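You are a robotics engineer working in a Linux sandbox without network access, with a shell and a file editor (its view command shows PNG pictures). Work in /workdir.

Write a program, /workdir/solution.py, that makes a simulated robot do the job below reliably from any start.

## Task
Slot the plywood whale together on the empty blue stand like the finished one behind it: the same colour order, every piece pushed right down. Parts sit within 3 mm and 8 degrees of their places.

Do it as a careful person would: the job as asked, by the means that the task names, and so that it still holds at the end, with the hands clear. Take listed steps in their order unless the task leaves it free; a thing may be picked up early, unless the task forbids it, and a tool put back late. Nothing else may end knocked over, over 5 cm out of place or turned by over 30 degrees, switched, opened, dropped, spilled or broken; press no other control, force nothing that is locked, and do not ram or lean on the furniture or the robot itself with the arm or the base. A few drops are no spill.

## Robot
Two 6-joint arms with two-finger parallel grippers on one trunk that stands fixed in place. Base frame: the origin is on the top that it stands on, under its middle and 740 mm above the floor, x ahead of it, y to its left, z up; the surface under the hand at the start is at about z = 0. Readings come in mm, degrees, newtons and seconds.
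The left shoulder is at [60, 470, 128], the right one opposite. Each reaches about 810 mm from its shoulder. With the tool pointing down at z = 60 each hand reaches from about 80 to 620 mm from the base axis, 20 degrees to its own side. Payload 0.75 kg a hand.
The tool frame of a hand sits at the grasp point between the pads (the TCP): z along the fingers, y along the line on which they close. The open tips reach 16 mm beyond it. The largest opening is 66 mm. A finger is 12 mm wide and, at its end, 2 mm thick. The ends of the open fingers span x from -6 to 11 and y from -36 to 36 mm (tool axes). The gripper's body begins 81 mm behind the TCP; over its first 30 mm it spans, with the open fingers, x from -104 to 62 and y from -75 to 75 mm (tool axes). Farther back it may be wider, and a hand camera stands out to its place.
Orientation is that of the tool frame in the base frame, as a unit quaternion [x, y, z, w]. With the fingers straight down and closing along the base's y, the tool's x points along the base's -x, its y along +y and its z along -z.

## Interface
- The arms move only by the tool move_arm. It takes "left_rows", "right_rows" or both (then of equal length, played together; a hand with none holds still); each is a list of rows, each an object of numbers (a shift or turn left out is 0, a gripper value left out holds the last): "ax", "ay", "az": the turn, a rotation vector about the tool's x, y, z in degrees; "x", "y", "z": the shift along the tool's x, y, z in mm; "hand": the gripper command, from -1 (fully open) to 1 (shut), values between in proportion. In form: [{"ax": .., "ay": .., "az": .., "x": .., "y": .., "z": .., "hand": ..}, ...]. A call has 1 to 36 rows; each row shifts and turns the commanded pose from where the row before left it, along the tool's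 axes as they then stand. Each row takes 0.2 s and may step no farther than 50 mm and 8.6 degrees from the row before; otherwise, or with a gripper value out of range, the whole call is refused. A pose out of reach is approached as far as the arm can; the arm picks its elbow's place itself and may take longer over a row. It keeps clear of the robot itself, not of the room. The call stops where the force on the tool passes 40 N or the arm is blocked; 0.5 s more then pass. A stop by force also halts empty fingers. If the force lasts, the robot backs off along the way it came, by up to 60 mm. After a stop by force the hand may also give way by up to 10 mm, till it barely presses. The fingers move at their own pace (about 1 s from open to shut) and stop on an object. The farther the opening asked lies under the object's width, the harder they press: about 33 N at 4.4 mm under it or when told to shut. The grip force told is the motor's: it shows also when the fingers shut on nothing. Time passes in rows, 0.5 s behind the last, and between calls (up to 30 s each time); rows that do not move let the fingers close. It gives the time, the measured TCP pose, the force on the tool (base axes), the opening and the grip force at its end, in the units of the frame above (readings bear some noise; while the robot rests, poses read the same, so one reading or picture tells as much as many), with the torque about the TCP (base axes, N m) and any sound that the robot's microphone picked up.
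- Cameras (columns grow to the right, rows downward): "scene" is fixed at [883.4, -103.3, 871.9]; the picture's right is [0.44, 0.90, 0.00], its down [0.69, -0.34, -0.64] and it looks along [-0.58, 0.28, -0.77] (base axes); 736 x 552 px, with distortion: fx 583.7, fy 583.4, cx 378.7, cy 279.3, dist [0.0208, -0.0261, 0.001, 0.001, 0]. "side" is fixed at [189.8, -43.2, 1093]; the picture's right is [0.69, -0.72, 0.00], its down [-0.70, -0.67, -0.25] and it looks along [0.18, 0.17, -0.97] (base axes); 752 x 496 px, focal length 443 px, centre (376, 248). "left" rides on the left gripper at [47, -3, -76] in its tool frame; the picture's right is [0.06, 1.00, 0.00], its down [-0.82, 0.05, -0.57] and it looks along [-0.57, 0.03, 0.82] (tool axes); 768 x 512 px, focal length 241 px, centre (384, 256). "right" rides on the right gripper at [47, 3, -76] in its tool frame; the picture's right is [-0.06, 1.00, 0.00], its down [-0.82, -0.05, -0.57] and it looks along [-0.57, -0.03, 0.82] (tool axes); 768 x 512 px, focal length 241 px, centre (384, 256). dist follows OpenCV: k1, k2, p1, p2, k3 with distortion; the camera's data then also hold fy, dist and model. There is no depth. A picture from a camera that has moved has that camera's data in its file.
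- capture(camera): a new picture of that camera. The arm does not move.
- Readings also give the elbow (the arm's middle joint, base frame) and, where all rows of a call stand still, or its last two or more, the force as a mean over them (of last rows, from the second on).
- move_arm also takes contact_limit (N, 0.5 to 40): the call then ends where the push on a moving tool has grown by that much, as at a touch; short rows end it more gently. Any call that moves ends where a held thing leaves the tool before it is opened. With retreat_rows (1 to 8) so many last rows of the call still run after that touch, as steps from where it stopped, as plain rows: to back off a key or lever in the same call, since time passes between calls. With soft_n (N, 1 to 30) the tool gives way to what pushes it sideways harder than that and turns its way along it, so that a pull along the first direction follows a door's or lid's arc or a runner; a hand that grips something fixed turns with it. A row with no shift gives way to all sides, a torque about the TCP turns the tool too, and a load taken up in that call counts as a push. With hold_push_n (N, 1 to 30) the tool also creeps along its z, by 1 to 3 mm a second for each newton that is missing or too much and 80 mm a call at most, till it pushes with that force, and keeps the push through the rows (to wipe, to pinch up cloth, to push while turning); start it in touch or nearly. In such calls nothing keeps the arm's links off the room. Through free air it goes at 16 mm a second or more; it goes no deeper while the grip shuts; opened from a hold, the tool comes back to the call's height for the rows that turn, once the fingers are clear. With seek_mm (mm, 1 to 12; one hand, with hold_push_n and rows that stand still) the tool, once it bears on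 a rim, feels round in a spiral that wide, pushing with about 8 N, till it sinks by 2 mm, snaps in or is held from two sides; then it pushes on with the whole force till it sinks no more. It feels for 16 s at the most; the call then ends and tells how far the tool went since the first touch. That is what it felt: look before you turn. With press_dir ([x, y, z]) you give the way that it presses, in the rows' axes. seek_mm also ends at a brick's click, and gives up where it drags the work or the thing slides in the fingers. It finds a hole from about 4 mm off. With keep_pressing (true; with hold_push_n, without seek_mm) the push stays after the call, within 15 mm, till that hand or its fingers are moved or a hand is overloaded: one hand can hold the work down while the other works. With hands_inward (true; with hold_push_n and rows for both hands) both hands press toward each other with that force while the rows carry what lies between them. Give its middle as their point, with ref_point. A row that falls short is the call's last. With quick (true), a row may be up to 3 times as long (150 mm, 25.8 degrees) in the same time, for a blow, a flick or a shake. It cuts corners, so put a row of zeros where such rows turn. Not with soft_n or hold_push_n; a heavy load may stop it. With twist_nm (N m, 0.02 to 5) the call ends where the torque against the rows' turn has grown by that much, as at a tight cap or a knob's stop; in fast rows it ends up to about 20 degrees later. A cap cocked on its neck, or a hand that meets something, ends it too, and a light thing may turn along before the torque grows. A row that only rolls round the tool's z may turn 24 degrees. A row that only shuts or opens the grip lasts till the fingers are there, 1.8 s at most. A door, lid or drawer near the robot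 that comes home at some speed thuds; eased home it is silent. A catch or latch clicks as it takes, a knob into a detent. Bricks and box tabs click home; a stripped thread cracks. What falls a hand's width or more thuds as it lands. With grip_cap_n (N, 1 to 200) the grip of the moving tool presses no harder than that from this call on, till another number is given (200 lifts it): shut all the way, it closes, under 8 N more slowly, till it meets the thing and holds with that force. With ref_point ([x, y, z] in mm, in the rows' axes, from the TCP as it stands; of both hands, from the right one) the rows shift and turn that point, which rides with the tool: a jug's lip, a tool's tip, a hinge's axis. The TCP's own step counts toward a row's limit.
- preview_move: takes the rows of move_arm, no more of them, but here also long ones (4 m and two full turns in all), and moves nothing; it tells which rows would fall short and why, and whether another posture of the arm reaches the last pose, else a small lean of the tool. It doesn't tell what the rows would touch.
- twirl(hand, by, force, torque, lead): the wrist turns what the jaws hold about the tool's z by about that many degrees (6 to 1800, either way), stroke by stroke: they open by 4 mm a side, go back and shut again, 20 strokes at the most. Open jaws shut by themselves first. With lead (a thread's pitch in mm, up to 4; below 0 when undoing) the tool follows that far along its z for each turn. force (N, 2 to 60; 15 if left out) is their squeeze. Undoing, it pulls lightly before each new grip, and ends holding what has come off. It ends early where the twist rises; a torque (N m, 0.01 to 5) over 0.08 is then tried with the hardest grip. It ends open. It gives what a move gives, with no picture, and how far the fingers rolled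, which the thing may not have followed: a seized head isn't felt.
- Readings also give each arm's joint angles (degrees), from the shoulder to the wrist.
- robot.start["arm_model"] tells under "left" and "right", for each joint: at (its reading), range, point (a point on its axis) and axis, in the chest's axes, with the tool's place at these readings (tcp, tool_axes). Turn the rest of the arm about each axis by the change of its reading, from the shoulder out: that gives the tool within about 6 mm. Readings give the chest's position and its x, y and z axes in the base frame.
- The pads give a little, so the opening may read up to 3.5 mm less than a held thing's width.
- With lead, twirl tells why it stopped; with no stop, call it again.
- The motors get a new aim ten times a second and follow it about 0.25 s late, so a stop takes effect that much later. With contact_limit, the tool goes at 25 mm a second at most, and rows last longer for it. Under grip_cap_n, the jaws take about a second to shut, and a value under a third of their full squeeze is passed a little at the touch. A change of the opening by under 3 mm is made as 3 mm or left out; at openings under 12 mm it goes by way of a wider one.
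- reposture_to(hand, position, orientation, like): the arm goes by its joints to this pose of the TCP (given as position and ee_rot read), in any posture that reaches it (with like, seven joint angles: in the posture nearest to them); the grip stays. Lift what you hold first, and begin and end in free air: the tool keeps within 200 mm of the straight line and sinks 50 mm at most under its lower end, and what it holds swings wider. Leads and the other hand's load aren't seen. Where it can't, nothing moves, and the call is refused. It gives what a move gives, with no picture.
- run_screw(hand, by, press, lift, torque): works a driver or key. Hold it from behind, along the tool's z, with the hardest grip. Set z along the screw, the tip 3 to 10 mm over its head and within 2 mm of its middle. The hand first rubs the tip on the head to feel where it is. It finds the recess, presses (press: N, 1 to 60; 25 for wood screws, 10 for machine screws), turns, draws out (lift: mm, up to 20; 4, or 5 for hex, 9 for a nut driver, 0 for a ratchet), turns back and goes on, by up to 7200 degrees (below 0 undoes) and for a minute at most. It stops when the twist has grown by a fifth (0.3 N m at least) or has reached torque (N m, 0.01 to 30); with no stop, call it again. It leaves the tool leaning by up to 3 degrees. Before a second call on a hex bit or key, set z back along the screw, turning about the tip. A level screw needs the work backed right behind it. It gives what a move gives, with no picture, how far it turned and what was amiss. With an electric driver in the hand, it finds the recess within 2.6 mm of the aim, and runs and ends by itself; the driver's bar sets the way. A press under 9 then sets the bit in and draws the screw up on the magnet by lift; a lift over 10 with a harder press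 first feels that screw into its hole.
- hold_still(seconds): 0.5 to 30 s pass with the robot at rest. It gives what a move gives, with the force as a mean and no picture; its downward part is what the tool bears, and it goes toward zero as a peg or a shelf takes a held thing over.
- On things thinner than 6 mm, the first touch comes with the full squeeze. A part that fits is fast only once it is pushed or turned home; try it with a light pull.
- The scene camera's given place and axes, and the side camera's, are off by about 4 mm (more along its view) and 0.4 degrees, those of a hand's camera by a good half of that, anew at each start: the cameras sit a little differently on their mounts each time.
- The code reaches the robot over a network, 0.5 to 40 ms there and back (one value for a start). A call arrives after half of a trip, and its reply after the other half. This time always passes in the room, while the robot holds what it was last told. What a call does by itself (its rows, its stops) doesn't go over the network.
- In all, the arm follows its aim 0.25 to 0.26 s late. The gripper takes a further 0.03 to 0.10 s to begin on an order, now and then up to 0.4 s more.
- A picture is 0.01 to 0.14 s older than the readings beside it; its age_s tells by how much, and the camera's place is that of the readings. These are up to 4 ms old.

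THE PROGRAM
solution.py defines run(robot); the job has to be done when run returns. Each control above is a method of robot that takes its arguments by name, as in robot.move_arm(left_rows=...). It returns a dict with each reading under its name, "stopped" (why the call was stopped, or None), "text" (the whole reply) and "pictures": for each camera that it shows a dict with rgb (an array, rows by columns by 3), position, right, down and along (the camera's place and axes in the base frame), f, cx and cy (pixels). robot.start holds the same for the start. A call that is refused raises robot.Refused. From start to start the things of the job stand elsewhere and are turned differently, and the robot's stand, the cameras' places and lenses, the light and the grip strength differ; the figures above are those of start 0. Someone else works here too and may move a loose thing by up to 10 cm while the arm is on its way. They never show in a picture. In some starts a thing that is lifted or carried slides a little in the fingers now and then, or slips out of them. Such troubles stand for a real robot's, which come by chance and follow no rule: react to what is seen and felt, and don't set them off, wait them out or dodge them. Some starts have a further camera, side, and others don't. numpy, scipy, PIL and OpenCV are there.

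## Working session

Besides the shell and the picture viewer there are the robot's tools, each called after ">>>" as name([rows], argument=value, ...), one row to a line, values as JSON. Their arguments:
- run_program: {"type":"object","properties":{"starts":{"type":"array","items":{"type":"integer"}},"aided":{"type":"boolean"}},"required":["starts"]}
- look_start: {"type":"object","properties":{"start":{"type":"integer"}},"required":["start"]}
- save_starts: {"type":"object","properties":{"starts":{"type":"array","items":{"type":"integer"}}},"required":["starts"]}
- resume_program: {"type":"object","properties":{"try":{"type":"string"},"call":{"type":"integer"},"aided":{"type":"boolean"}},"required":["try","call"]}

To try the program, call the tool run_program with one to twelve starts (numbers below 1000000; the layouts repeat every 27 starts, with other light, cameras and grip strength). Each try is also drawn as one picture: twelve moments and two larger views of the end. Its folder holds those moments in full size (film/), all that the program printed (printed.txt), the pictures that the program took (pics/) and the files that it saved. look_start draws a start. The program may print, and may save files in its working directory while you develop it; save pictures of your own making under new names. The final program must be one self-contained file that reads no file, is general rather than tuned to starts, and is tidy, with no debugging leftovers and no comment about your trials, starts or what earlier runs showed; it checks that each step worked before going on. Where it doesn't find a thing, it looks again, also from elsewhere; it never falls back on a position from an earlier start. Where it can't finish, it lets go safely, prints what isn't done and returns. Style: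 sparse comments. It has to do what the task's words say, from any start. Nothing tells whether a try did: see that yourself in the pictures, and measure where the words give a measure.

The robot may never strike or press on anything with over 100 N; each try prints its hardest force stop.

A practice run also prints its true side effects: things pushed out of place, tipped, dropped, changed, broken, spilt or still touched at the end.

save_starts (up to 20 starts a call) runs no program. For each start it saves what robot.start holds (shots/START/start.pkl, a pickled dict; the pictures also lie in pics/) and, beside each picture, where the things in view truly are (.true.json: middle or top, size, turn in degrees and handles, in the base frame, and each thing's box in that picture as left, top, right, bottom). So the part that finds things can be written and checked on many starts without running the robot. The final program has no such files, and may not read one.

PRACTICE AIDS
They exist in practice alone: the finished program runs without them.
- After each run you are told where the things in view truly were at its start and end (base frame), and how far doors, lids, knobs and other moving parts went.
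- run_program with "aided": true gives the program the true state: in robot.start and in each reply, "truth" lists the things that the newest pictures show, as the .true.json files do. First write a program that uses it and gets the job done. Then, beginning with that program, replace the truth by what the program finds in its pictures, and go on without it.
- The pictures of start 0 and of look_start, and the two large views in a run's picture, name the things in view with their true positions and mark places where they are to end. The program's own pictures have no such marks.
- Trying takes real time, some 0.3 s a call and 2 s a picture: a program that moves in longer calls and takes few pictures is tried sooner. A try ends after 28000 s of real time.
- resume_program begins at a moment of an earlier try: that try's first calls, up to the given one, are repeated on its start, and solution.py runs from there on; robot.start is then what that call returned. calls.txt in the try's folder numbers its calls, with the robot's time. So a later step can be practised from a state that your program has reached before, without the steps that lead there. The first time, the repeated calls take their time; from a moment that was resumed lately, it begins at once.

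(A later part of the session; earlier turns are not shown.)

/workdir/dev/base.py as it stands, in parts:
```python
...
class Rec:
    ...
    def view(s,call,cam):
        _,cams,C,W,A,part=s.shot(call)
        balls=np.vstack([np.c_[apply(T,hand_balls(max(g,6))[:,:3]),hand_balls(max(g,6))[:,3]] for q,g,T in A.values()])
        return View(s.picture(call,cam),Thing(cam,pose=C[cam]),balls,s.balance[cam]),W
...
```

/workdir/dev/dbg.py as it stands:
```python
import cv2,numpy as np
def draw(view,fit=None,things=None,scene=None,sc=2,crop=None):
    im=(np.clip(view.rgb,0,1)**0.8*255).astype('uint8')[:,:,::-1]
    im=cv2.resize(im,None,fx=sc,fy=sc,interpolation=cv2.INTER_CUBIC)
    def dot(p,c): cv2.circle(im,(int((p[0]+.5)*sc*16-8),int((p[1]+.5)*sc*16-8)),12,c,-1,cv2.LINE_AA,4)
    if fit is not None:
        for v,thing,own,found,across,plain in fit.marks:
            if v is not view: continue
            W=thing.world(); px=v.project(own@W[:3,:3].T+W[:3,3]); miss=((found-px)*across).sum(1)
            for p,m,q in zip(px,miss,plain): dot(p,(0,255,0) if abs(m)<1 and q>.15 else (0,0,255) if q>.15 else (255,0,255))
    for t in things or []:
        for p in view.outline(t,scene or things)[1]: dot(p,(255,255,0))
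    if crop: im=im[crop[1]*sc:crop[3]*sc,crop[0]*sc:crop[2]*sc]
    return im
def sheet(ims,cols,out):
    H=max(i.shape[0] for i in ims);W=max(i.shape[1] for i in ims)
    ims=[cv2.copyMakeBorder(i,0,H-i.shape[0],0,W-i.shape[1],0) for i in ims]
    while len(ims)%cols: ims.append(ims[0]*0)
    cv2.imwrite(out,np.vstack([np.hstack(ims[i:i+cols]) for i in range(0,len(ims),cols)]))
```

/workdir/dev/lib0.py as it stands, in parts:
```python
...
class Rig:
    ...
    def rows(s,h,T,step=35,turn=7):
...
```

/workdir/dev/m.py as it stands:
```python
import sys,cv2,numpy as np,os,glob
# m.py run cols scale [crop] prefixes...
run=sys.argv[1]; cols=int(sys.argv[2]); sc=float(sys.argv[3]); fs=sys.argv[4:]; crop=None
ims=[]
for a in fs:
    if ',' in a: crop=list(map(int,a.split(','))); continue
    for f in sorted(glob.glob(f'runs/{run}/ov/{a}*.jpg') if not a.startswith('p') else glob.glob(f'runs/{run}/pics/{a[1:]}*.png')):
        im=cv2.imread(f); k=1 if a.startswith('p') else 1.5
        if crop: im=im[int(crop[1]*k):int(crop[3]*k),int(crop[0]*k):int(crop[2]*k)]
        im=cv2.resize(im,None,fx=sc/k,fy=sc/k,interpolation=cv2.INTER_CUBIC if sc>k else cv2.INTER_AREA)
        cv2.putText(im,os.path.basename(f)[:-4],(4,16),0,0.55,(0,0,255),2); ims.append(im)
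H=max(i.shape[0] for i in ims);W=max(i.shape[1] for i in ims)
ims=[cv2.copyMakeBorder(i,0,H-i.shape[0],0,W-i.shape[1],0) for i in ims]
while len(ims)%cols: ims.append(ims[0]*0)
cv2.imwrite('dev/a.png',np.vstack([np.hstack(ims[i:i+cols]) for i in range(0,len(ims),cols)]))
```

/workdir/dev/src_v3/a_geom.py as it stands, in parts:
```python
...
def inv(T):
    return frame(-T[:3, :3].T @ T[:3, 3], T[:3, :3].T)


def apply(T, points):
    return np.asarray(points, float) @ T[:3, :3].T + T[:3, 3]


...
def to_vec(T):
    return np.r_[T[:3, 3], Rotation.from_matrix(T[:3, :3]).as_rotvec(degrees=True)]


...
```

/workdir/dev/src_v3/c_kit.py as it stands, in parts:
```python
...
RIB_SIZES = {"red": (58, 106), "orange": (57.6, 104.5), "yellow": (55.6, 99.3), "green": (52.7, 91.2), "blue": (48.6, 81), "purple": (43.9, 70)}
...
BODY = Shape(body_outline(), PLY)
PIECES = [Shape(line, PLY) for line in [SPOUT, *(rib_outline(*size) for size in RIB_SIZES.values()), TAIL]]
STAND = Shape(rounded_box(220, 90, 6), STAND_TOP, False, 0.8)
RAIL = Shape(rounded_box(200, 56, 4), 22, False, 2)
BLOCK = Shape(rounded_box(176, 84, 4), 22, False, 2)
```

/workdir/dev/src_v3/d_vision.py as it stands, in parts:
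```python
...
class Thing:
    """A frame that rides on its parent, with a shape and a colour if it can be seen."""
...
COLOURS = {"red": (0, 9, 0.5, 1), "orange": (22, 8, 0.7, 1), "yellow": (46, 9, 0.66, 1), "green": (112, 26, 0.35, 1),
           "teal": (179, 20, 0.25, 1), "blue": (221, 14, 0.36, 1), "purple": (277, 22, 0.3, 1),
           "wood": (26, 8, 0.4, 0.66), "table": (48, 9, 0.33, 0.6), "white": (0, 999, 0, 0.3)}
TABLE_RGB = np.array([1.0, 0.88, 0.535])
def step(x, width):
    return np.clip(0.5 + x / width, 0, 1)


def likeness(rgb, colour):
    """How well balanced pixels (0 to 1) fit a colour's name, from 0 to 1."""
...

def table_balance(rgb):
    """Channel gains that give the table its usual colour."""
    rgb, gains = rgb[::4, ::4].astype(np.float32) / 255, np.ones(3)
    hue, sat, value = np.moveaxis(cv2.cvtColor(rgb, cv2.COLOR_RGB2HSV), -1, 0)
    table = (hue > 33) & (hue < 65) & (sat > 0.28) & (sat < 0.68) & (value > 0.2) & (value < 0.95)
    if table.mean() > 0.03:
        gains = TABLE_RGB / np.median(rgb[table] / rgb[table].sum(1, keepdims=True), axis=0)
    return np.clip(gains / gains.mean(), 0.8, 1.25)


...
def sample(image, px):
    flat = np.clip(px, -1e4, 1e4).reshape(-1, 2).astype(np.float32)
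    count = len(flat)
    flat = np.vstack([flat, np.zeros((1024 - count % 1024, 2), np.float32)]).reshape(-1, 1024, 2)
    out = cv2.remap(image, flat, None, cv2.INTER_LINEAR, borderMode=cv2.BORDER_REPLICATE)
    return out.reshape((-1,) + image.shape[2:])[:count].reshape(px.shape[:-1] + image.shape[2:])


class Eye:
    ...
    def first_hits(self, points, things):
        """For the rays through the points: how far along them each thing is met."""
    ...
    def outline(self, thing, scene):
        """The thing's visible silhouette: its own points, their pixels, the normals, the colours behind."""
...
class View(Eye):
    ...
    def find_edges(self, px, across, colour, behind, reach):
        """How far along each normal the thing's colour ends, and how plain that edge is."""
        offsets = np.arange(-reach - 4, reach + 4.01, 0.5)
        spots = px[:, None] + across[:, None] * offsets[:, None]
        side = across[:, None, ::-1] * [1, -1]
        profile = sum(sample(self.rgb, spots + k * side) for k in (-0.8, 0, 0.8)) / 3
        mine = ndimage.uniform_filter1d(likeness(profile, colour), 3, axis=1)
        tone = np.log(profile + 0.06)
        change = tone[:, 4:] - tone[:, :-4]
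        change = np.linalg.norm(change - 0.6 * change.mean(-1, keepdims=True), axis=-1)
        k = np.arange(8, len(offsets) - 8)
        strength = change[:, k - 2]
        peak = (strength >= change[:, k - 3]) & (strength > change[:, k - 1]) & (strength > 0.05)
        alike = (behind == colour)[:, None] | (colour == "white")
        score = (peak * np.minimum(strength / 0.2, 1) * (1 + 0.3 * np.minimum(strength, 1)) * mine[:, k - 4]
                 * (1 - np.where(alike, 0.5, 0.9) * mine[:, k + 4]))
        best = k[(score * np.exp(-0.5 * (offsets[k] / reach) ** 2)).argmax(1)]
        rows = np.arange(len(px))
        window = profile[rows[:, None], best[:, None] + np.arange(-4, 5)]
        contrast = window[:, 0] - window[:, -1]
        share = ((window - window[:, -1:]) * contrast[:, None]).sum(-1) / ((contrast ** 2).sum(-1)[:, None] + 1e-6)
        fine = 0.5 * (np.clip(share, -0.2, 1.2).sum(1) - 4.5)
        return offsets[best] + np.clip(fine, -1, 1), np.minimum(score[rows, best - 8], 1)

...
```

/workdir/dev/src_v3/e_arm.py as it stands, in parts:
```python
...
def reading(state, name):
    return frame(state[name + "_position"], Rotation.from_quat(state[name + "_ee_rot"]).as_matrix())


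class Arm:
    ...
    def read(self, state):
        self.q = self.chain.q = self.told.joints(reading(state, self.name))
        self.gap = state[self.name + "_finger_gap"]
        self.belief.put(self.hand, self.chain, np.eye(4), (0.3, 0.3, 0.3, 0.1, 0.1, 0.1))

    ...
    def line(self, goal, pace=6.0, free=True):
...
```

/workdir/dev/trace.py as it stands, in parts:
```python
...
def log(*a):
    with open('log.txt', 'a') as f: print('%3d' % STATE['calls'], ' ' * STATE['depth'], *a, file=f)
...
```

```bash
cd /workdir; awk '/fit red/,/fit spout/' runs/011_start3/log.txt | grep -E 'off|push|sweep|pick' | cut -c1-190; echo; awk '/fit body/,/fit purple/' runs/011_start11/log.txt | head -42| tail -26 | cut -c1-190
```

```text
328   pick right red rib
332      sweep rail wood (125, 125) 0.33 [ 5.  3. -0.  0.  0.  0.] 0.1s
332      sweep model blue (125, 125) 0.24 [-2. -3.  0.  0.  0.  0.] 1.0s
335      sweep stand blue (125, 125) 0.02 [-12. -16.   0.  -0.  -0.  -9.] 0.4s
335      sweep rail wood (125, 125) 0.21 [36. 10. -0.  0.  0.  0.] 0.0s
335      sweep block wood (125, 125) 0.39 [ 2.  4. -0.  0.  0.  4.] 0.1s
340     > r 6 push miss [ 0.4  0.4 -0.1] [-0.16  0.03  0.01 -0.04 -0.17  0.07] gap 4.8 F [ 0. -1. -2.] q [110 -28 147 -48  65 106]
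345          red rib off [ -2.25   0.33 120.82   0.07  -0.13  -0.24] sd [0.3 0.2 0.3 0.2 0.4 0.3] sup 0.95/347 in right hand [-0.5  0.   0.7  0.2  0.   0.1] lean 0.0
348      sweep stand blue (125, 125) 0.31 [-4. -1.  0.  0.  0.  0.] 0.6s
348          red rib off [ -0.83  -0.39 105.95  -0.14  -0.1   -0.03] sd [0.3 0.2 0.3 0.2 0.3 0.3] sup 0.96/359 in right hand [0.  0.  1.3 0.2 0.2 0.1] lean -0.0
350     > r 5 push miss [ 0.  -0.7 -1.1] [-0.02 -0.16  0.45  0.02 -0.29 -0.04] gap 4.8 F [0. 4. 2.] q [ 81  17  76 -43  92  97]
351      sweep stand blue (125, 125) 0.34 [-4. -1.  0.  0.  0.  0.] 0.4s
351          red rib off [-0.16  1.66 90.69 -0.15  0.02 -0.13] sd [0.6 0.8 0.5 0.6 0.5 0.4] sup 0.99/205 in right hand [1.1 0.  2.1 0.  0.2 0.1] lean 0.1
352     > r 8 push miss [-0.6 -1.2 -0.8] [-0.   -0.12  0.29  0.14  0.02  0.14] gap 4.8 F [-0. -0. -2.] q [ 81  18  81 -43  88 100]
354      sweep stand blue (125, 125) 0.30 [ 1. 13. -0.  0. -0.  6.] 0.7s
354          red rib off [ 0.48  0.84 56.93  0.07  0.24  0.02] sd [0.5 0.3 0.3 0.2 0.5 0.3] sup 0.82/290 in right hand [ 1.2 -0.   2.6  0.2  0.2  0.3] lean 0.5
355     > r 5 push miss [ 0.5 -1.6 -0.5] [-0.1  -0.05  0.19 -0.01  0.15  0.1 ] gap 4.8 F [ 0. -1. -2.] q [ 80  19  82 -43  86 102]
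356      sweep stand blue (125, 125) 0.34 [-1.  4.  0.  0.  0.  3.] 0.4s
356          red rib off [-0.3   2.52 44.28  0.2  -0.08 -0.48] sd [0.6 0.9 0.4 0.6 0.6 0.5] sup 0.93/110 in right hand [ 1.6 -0.   2.7  0.2  0.6  0.3] lean 0.7
357     > r 18 push miss [ 0.9 -1.1  1.7] [-0.13  0.14 -0.52  0.12  0.84 -0.05] gap 4.8 F [ 0. -1. -0.] q [ 80  21  87 -44  80 107]
358      sweep stand blue (125, 125) 0.33 [-1.  4.  0.  0. -0.  3.] 0.4s
358          red rib off [-1.76  2.09 -3.41  0.1   0.76 -0.55] sd [0.6 1.  0.4 0.6 0.6 0.7] sup 0.96/54 in right hand [2.8 0.  3.6 0.1 0.3 0.3] lean 1.2
359     > r 1 push miss [ 0.  -0.   0.2] [ 0.   -0.11  0.13 -0.04 -0.15 -0.04] gap 4.8 F [ 0. -0. -1.] q [ 80  21  88 -44  80 107]
363      sweep stand blue (125, 125) 0.31 [-1.  4.  0.  0.  0.  0.] 0.8s
363          red rib off [-0.1  -0.1  -3.49 -0.6   0.14  0.7 ] sd [0.3 0.2 0.3 0.2 0.3 0.5] sup 0.92/205 in body  lean 1.3
363   pick right red rib
367      sweep stand blue (125, 125) 0.41 [ 1. -4. -0.  0.  0.  0.] 0.9s
367          red rib off [-0.09 -0.04 -3.48 -0.64  0.16  0.42] sd [0.3 0.2 0.3 0.1 0.3 0.2] sup 0.87/103 in body  lean 1.3
370      sweep stand blue (125, 125) 0.25 [ 1. 13. -0.  0. -0.  6.] 0.5s
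370      sweep block wood (125, 125) 0.17 [-71. -49.  -0.  -0.   0.  33.] 0.1s
370          red rib off [-0.08 -0.06 -3.54 -0.63  0.17  0.54] sd [0.3 0.2 0.3 0.1 0.3 0.2] sup 0.81/169 in body  lean 1.3
376      sweep stand blue (125, 125) 0.30 [-4. -1.  0.  0.  0.  0.] 0.6s
376          red rib off [-2.48 -0.8  -0.43 -0.85  1.63  1.84] sd [0.6 0.2 0.2 0.2 0.5 0.3] sup 0.93/177 in right hand [-3.   0.  -0.9 -1.  -1.7 -0.8] lean 1.1
377     > r 4 push miss [ 1.7 -1.4  3.2] [-0.07 -0.27  0.2  -0.62  0.32 -0.06] gap 4.8 F [ 1. -1.  1.] q [ 86  26  89 -59  87 119]
378          red rib off [-1.99  0.84 -0.82  0.03  0.64  0.14] sd [0.6 1.  0.3 0.6 0.6 0.7] sup 0.94/62 in right hand [-2.1 -0.  -1.3 -1.  -1.8 -0.8] lean 0.9
379     > r 1 push miss [-0.  0.  0.] [-0.01  0.03 -0.06  0.03  0.06  0.07] gap 4.8 F [-0.  6.  0.] q [ 86  26  89 -59  87 119]
383      sweep stand blue (125, 125) 0.31 [-1.  4.  0.  0.  0.  0.] 0.8s
383          red rib off [-0.05  0.03 -1.25 -0.2   0.36  0.37] sd [0.3 0.2 0.3 0.2 0.3 0.4] sup 0.93/223 in body  lean 0.7

 36     > l 4 free miss [-0.7  0.5 -1.6] [ 0.16  0.21  0.1  -0.08  0.11 -0.13] gap 5.1 F [-0.  2. -4.] q [ 81  -9 109   2  83 155]
 36   plan body
 36    0.4s left 0@10,111 w6 None 
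 36   insert left body
 37     > l 32 free miss [ 0.1 -0.9 -0.2] [ 0.05  0.36 -0.53 -0.03  0.38 -0.09] gap 5.1 F [ 2. -3. -1.] q [ 61  26  66   2  91 -12]
 37    watch right body
 40      > r 78 free miss [-1.5 -0.2  1.4] [ 0.17 -0.24  0.25 -0.45  0.08  0.4 ] gap 66.0 F [-1.  0.  0.] q [  85   16  117 -102   37  -48]
 42     look ri le 0.2s chi 4 sta 0.80/328 bod 0.95/804
 42          body off [ 1.86 -0.46 37.08  0.05 -0.09  0.09] sd [0.5 0.4 0.4 0.2 0.2 0.1] sup 0.95/804 in left hand [-0.8 -0.2 -0.9  0.1 -0.2 -0.2] 
 43     > l 5 free miss [-0.4 -0.2  0.3] [-0.02 -0.14  0.17  0.19 -0.2  -0.07] gap 5.1 F [-3.  6. -4.] q [ 61  25  69   2  88 -12]
 45     look ri le 0.2s chi 1 sta 0.75/277 bod 0.94/863
 45          body off [-0.51 -0.68 19.7  -0.12  0.07 -0.04] sd [0.4 0.3 0.3 0.2 0.2 0.1] sup 0.94/863 in left hand [-0.4 -0.2 -0.3  0.1  0.1 -0.1] 
 46     > l 2 free miss [-0.5  0.4 -0.2] [-0.01 -0.03  0.09  0.12  0.05 -0.1 ] gap 5.1 F [-1.  3. -3.] q [ 61  25  70   2  87 -12]
 47     > l 2 free miss [0.4 0.1 1. ] [ 0.01 -0.13  0.   -0.13 -0.03 -0.06] gap 5.1 F [ 0.  0. -3.] q [ 61  25  70   2  87 -12]
 48     > l 2 free miss [-0.  -0.2  0.9] [ 0.   -0.07 -0.07  0.03  0.04  0.09] gap 5.1 F [-3.  3. -3.] q [ 61  25  70   2  87 -12]
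 49     > l 5 push miss [-0.1 -0.1  0.9] [ 0.04 -0.24  0.23 -0.06 -0.29 -0.09] gap 5.1 F [-1.  1. -3.] q [ 61  25  71   2  85 -12]
 50      sweep stand blue (125, 125) 0.55 [-18.  -2.   0.   0.   0.   6.] 0.0s
 50     look ri 0.3s chi 0 sta 0.22/99 bod 0.89/553
 50          body off [ 0.36 -0.21  7.87 -0.03 -0.14 -0.09] sd [0.6 0.6 0.3 0.3 0.2 0.3] sup 0.89/553 in left hand [-0.4 -0.2 -0.1  0.2  0.2 -0.2] 
 51     > l 5 push miss [-0.2 -0.2  2.4] [ 0.05 -0.31  0.03 -0.03 -0.07 -0.  ] gap 5.1 F [-0. -1.  1.] q [ 61  26  73   2  83 -12]
 52      sweep stand blue (125, 125) 0.52 [-19.   6.   0.   0.   0.   0.] 0.0s
 52     look ri 0.3s chi 0 sta 0.67/106 bod 0.92/491
 52          body off [19.16 -5.44 -1.7   0.09 -0.08  0.03] sd [4.3 0.5 0.3 0.3 0.2 0.3] sup 0.92/491 in left hand [-0.5 -0.2  0.   0.2  0.5 -0.2] 
 52    STUCK the stand has moved
 52   recover
 53     > l 7 push miss [-0.7 -0.1 -0.4] [ 0.   -0.12  0.27  0.19 -0.25  0.06] gap 5.1 F [ 0.  1. -3.] q [ 61  25  69   2  88 -12]
```

```bash
cd /workdir; python3 dev/m.py 011_start3 2 1.0 363 383 376; grep -E '^(363|383|376) .*look' runs/011_start3/log.txt
```

```text
363     look le ri 1.8s chi 38 sta 0.55/1614
376     look le ri 1.7s chi 56 sta 0.59/1342 red 0.93/177
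383     look le ri 1.9s chi 8 sta 0.58/1863
```

View /workdir/dev/a.png

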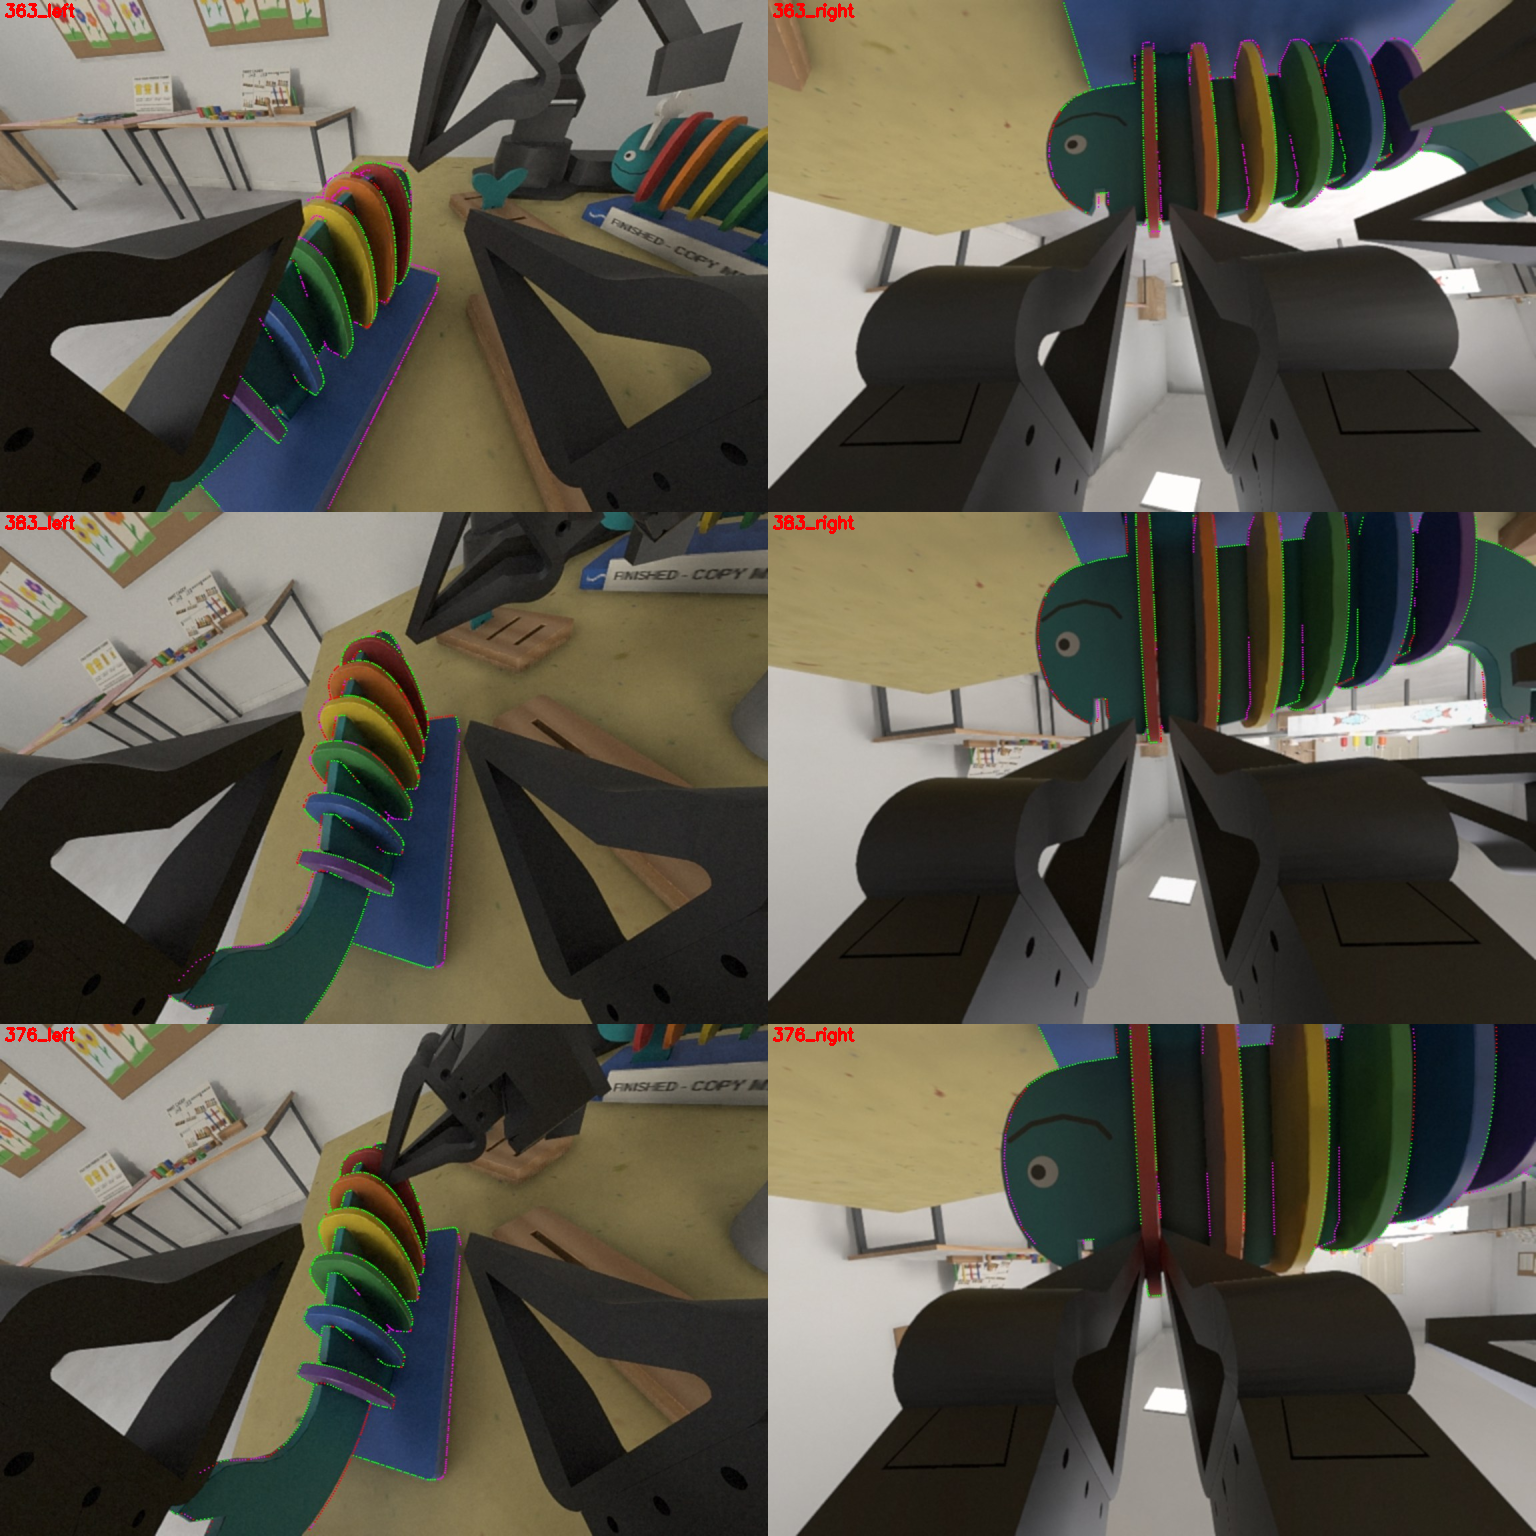

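```bash
cd /workdir; cat > dev/d1.py <<'E'
exec(open('dev/base.py').read())
r=Rec(sys.argv[1]); a,b=map(int,sys.argv[2:4]); last={}
print(r.log[a][2].keys())
for c in range(a,b):
    name,k,res,pics=r.log[c-1]; out=[]
    for h in ('left','right'):
        if h+'_position' in res:
            T=reading(res,h)
            if h in last: out.append('%s %s'%(h[0],np.round(np.r_[T[:3,3]-last[h][:3,3],to_vec(inv(last[h])@T)[3:]],1)) if h+'_rows' not in k else h[0]+' moves')
            last[h]=T
    print(c,name,k.get('camera',''),*out,[p.get('age_s') for p in pics.values()])
E
python3 dev/d1.py 011_start3 341 364; grep -E '^(34[3-9]|35.|36[0-3]) .*look' runs/011_start3/log.txt
```

```text
dict_keys(['stopped', 'text', 'clock', 'left_position', 'left_ee_rot', 'left_ft_force', 'left_ft_torque', 'left_finger_gap', 'left_grasp_force', 'left_joint angles', 'left_elbow', 'right_position', 'right_ee_rot', 'right_ft_force', 'right_ft_torque', 'right_finger_gap', 'right_grasp_force', 'right_joint angles', 'right_elbow', "right joints allow a turn about the tool's z of", 'chest position', 'chest axes'])
341 move_arm  []
342 move_arm  l [-0.1  0.   0.   0.   0.   0. ] r moves []
343 move_arm  l moves r [ 0.  -0.3 -0.2  0.1 -0.2 -0. ] []
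344 capture left [0.023]
345 capture right [0.033]
346 move_arm  l [ 0.3 -0.2  0.7  0.1  0.1 -0. ] r moves []
347 capture left [0.033]
348 capture right [0.053]
349 move_arm  l [ 0.1 -0.4  0.7 -0.1  0.1 -0. ] r moves []
350 move_arm  l [ 0.1 -0.2  0.4  0.1  0.   0.1] r moves []
351 capture left [0.027]
352 move_arm  l [ 0.  -0.1  0.3 -0.2  0.1  0.1] r moves []
353 capture left [0.052]
354 capture right [0.029]
355 move_arm  l [ 0.  -0.2  0.5  0.1  0.  -0.1] r moves []
356 capture left [0.044]
357 move_arm  l [ 0.  -0.2  0.5  0.1  0.   0.1] r moves []
358 capture left [0.042]
359 move_arm  l [ 0.  -0.1  0.2 -0.1  0.1 -0.1] r moves []
360 move_arm  l [0. 0. 0. 0. 0. 0.] r moves []
361 move_arm  l [ 0.   0.   0.1  0.1 -0.   0. ] r moves []
362 capture left [0.036]
363 capture right [0.046]
345     look le ri 0.4s chi 13 sta 0.75/989 red 0.95/347
348     look le ri 1.6s chi 4 sta 0.65/997 red 0.96/359
351     look le 0.9s chi 12 sta 0.56/628 red 0.99/205
354     look le ri 1.8s chi 18 sta 0.57/1226 red 0.82/290
356     look le 1.0s chi 5 sta 0.55/614 red 0.93/110
358     look le 1.0s chi 7 sta 0.56/591 red 0.96/54
363     look le ri 1.8s chi 38 sta 0.55/1614
```

```bash
cd /workdir; cat > dev/c1.py <<'E'
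exec(open('dev/base.py').read())
SH={'stand':(STAND,'blue'),'body':(BODY,'teal'),'spout':(PIECES[0],'white'),'tail':(PIECES[-1],'teal'),'rail':(RAIL,'wood'),'block':(BLOCK,'wood')}
SH.update({c+' rib':(s,c) for c,s in zip(RIB_SIZES,PIECES[1:])})
out={}
for run in sys.argv[1:]:
    r=Rec(run)
    for call,cams,C,W,A,part in r.shots[::2]:
        for cam in cams:
            if cam in ('scene','side'): continue
            v,W=r.view(call,cam); sc=[Thing(n,pose=T,shape=SH[n][0],colour=SH[n][1]) for n,T in W.items() if n in SH]
            for t in sc:
                own,px,ac,beh=v.outline(t,sc)
                if len(px)<30: continue
                p=px-3.5*ac; pts=apply(C[cam],np.c_[(p-v.centre)/v.f,np.ones(len(p))]*500); h=v.first_hits(pts,sc)
                ok=(h.argmin(0)==sc.index(t))&np.isfinite(h.min(0))
                out.setdefault(t.colour if t.name!='stand' else 'stand',[]).append(sample(v.rgb,p[ok]))
                out.setdefault('bg',[]).append(sample(v.rgb,(px+5*ac)[beh==''])[::3])
out={k:np.vstack(v) for k,v in out.items()}; pickle.dump(out,open('/tmp/cols.pkl','wb'))
E
timeout 500 python3 dev/c1.py 011_start0 011_start3 011_start11 011_start17; cat > dev/c2.py <<'E'
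exec(open('dev/base.py').read())
out=pickle.load(open('/tmp/cols.pkl','rb')); rows=[]
for k,rgb in out.items():
    hsv=cv2.cvtColor(rgb.astype('float32')[:,None],cv2.COLOR_RGB2HSV)[:,0]; c={'stand':'blue'}.get(k,k)
    def hist(x,xr):
        H=np.histogram2d(np.sqrt(hsv[:,2]),x,bins=(100,120),range=((0,1),xr))[0][::-1]; im=cv2.applyColorMap((np.sqrt(H/H.max())*255).astype('uint8'),cv2.COLORMAP_INFERNO); im=cv2.resize(im,None,fx=2,fy=2,interpolation=0)
        for i in range(1,6): cv2.line(im,(i*40,0),(i*40,200),(90,90,90),1)
        for val in (.05,.1,.2,.4): cv2.line(im,(0,int(200-200*val**.5)),(240,int(200-200*val**.5)),(90,90,90),1)
        return cv2.copyMakeBorder(im,2,2,2,2,0,value=(255,255,255))
    mid=COLOURS.get(c,(180,))[0]; w=180 if k in('bg','white') else 60
    im=np.hstack([hist((hsv[:,0]-mid+180)%360-180,(-w,w)),hist(hsv[:,1],(0,1.2))]); cv2.putText(im,'%s %.2f'%(k,likeness(rgb,c).mean() if k!='bg' else 0),(5,18),0,.6,(255,255,255),1); rows.append(im)
while len(rows)%3: rows.append(rows[0]*0)
cv2.imwrite('dev/a.png',np.vstack([np.hstack(rows[i:i+3]) for i in range(0,len(rows),3)]))
print({c:round(float(likeness(out['bg'],c).mean()),3) for c in COLOURS})
E
python3 dev/c2.py
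```

```text
{'red': 0.001, 'orange': 0.004, 'yellow': 0.002, 'green': 0.001, 'teal': 0.01, 'blue': 0.004, 'purple': 0.001, 'wood': 0.06, 'table': 0.672, 'white': 0.163}
```

View /workdir/dev/a.png

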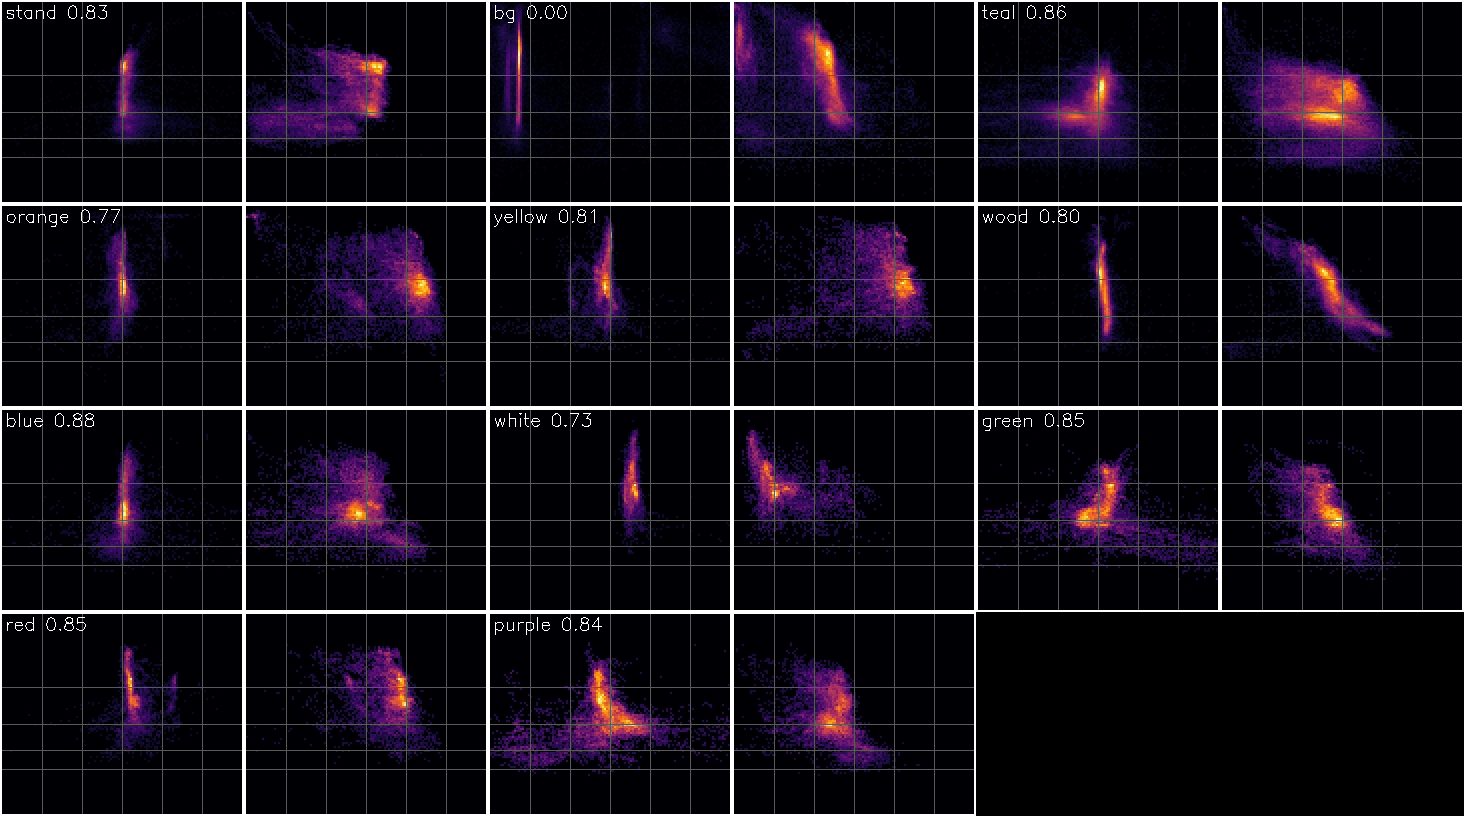

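```bash
cd /workdir; python3 - <<'E'
p='src/d_vision.py'; s=open(p).read()
s=s.replace('"teal": (179, 20, 0.25, 1)','"teal": (174, 23, 0.22, 1)').replace('"wood": (26, 8, 0.4, 0.66)','"wood": (26, 8, 0.35, 0.7)').replace('"purple": (277, 22, 0.3, 1)','"purple": (280, 25, 0.28, 1)')
s=s.replace('''        mine = ndimage.uniform_filter1d(likeness(profile, colour), 3, axis=1)
''','''        mine = ndimage.uniform_filter1d(np.maximum(likeness(profile, colour), in_shade(profile, colour)), 3, axis=1)
''')
s=s.replace('''def table_balance(rgb):''','''def in_shade(rgb, colour):
    """In the shade, lit only by the yellow table, the cool colours turn grey."""
    value = rgb.max(-1)
    return 0.6 * step(0.22 - value, 0.06) * step(rgb[..., 2] / (value + 1e-3) - 0.65, 0.15) * (COLOURS.get(colour, [0])[0] > 150)


def table_balance(rgb):''')
open(p,'w').write(s)
E
cat > dev/c3.py <<'E'
exec(open('dev/base.py').read())
SH={'stand':(STAND,'blue'),'body':(BODY,'teal'),'spout':(PIECES[0],'white'),'tail':(PIECES[-1],'teal'),'rail':(RAIL,'wood'),'block':(BLOCK,'wood')}
SH.update({c+' rib':(s,c) for c,s in zip(RIB_SIZES,PIECES[1:])})
out={}; new=in_shade; NEW=dict(COLOURS); OLD=dict(COLOURS,teal=(179,20,.25,1),wood=(26,8,.4,.66),purple=(277,22,.3,1))
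for run in sys.argv[1:]:
    r=Rec(run)
    for call,cams,C,W,A,part in r.shots[::3]:
        for cam in cams:
            v,W=r.view(call,cam); sc=[Thing(n,pose=T,shape=SH[n][0],colour=SH[n][1]) for n,T in W.items() if n in SH]
            for t in sc:
                own,px,ac,beh=v.outline(t,sc)
                if len(px)<40: continue
                row=[]
                for in_shade,COLOURS in ((lambda *a:0,OLD),(new,NEW)):
                    o,p=v.find_edges(px,ac,t.colour,beh,2); row.append(((abs(o)<1.5)&(p>.15)).mean())
                    o,p=v.find_edges(px+[5,4],ac,t.colour,beh,2); row.append(((abs(o)<1.5)&(p>.15)).mean())
                out.setdefault(t.name,[]).append(row)
for k,v in out.items(): print(k,len(v),np.mean(v,0),np.percentile(v,10,axis=0)[::2])
E
timeout 500 python3 dev/c3.py 011_start0 011_start3 011_start11 011_start17
```

```text
stand 208 [0.8  0.1  0.91 0.12] [0.46 0.62]
rail 141 [0.82 0.14 0.84 0.13] [0.56 0.61]
body 240 [0.77 0.08 0.83 0.1 ] [0.48 0.59]
block 113 [0.63 0.18 0.69 0.21] [0.17 0.23]
red rib 89 [0.79 0.09 0.79 0.09] [0.54 0.54]
green rib 119 [0.84 0.1  0.84 0.1 ] [0.72 0.72]
purple rib 138 [0.83 0.11 0.91 0.13] [0.63 0.77]
tail 60 [0.73 0.13 0.8  0.14] [0.4  0.55]
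orange rib 145 [0.72 0.11 0.72 0.11] [0.42 0.42]
blue rib 137 [0.85 0.1  0.87 0.12] [0.67 0.71]
yellow rib 138 [0.72 0.11 0.72 0.11] [0.43 0.43]
spout 64 [0.73 0.1  0.73 0.1 ] [0.42 0.42]
```

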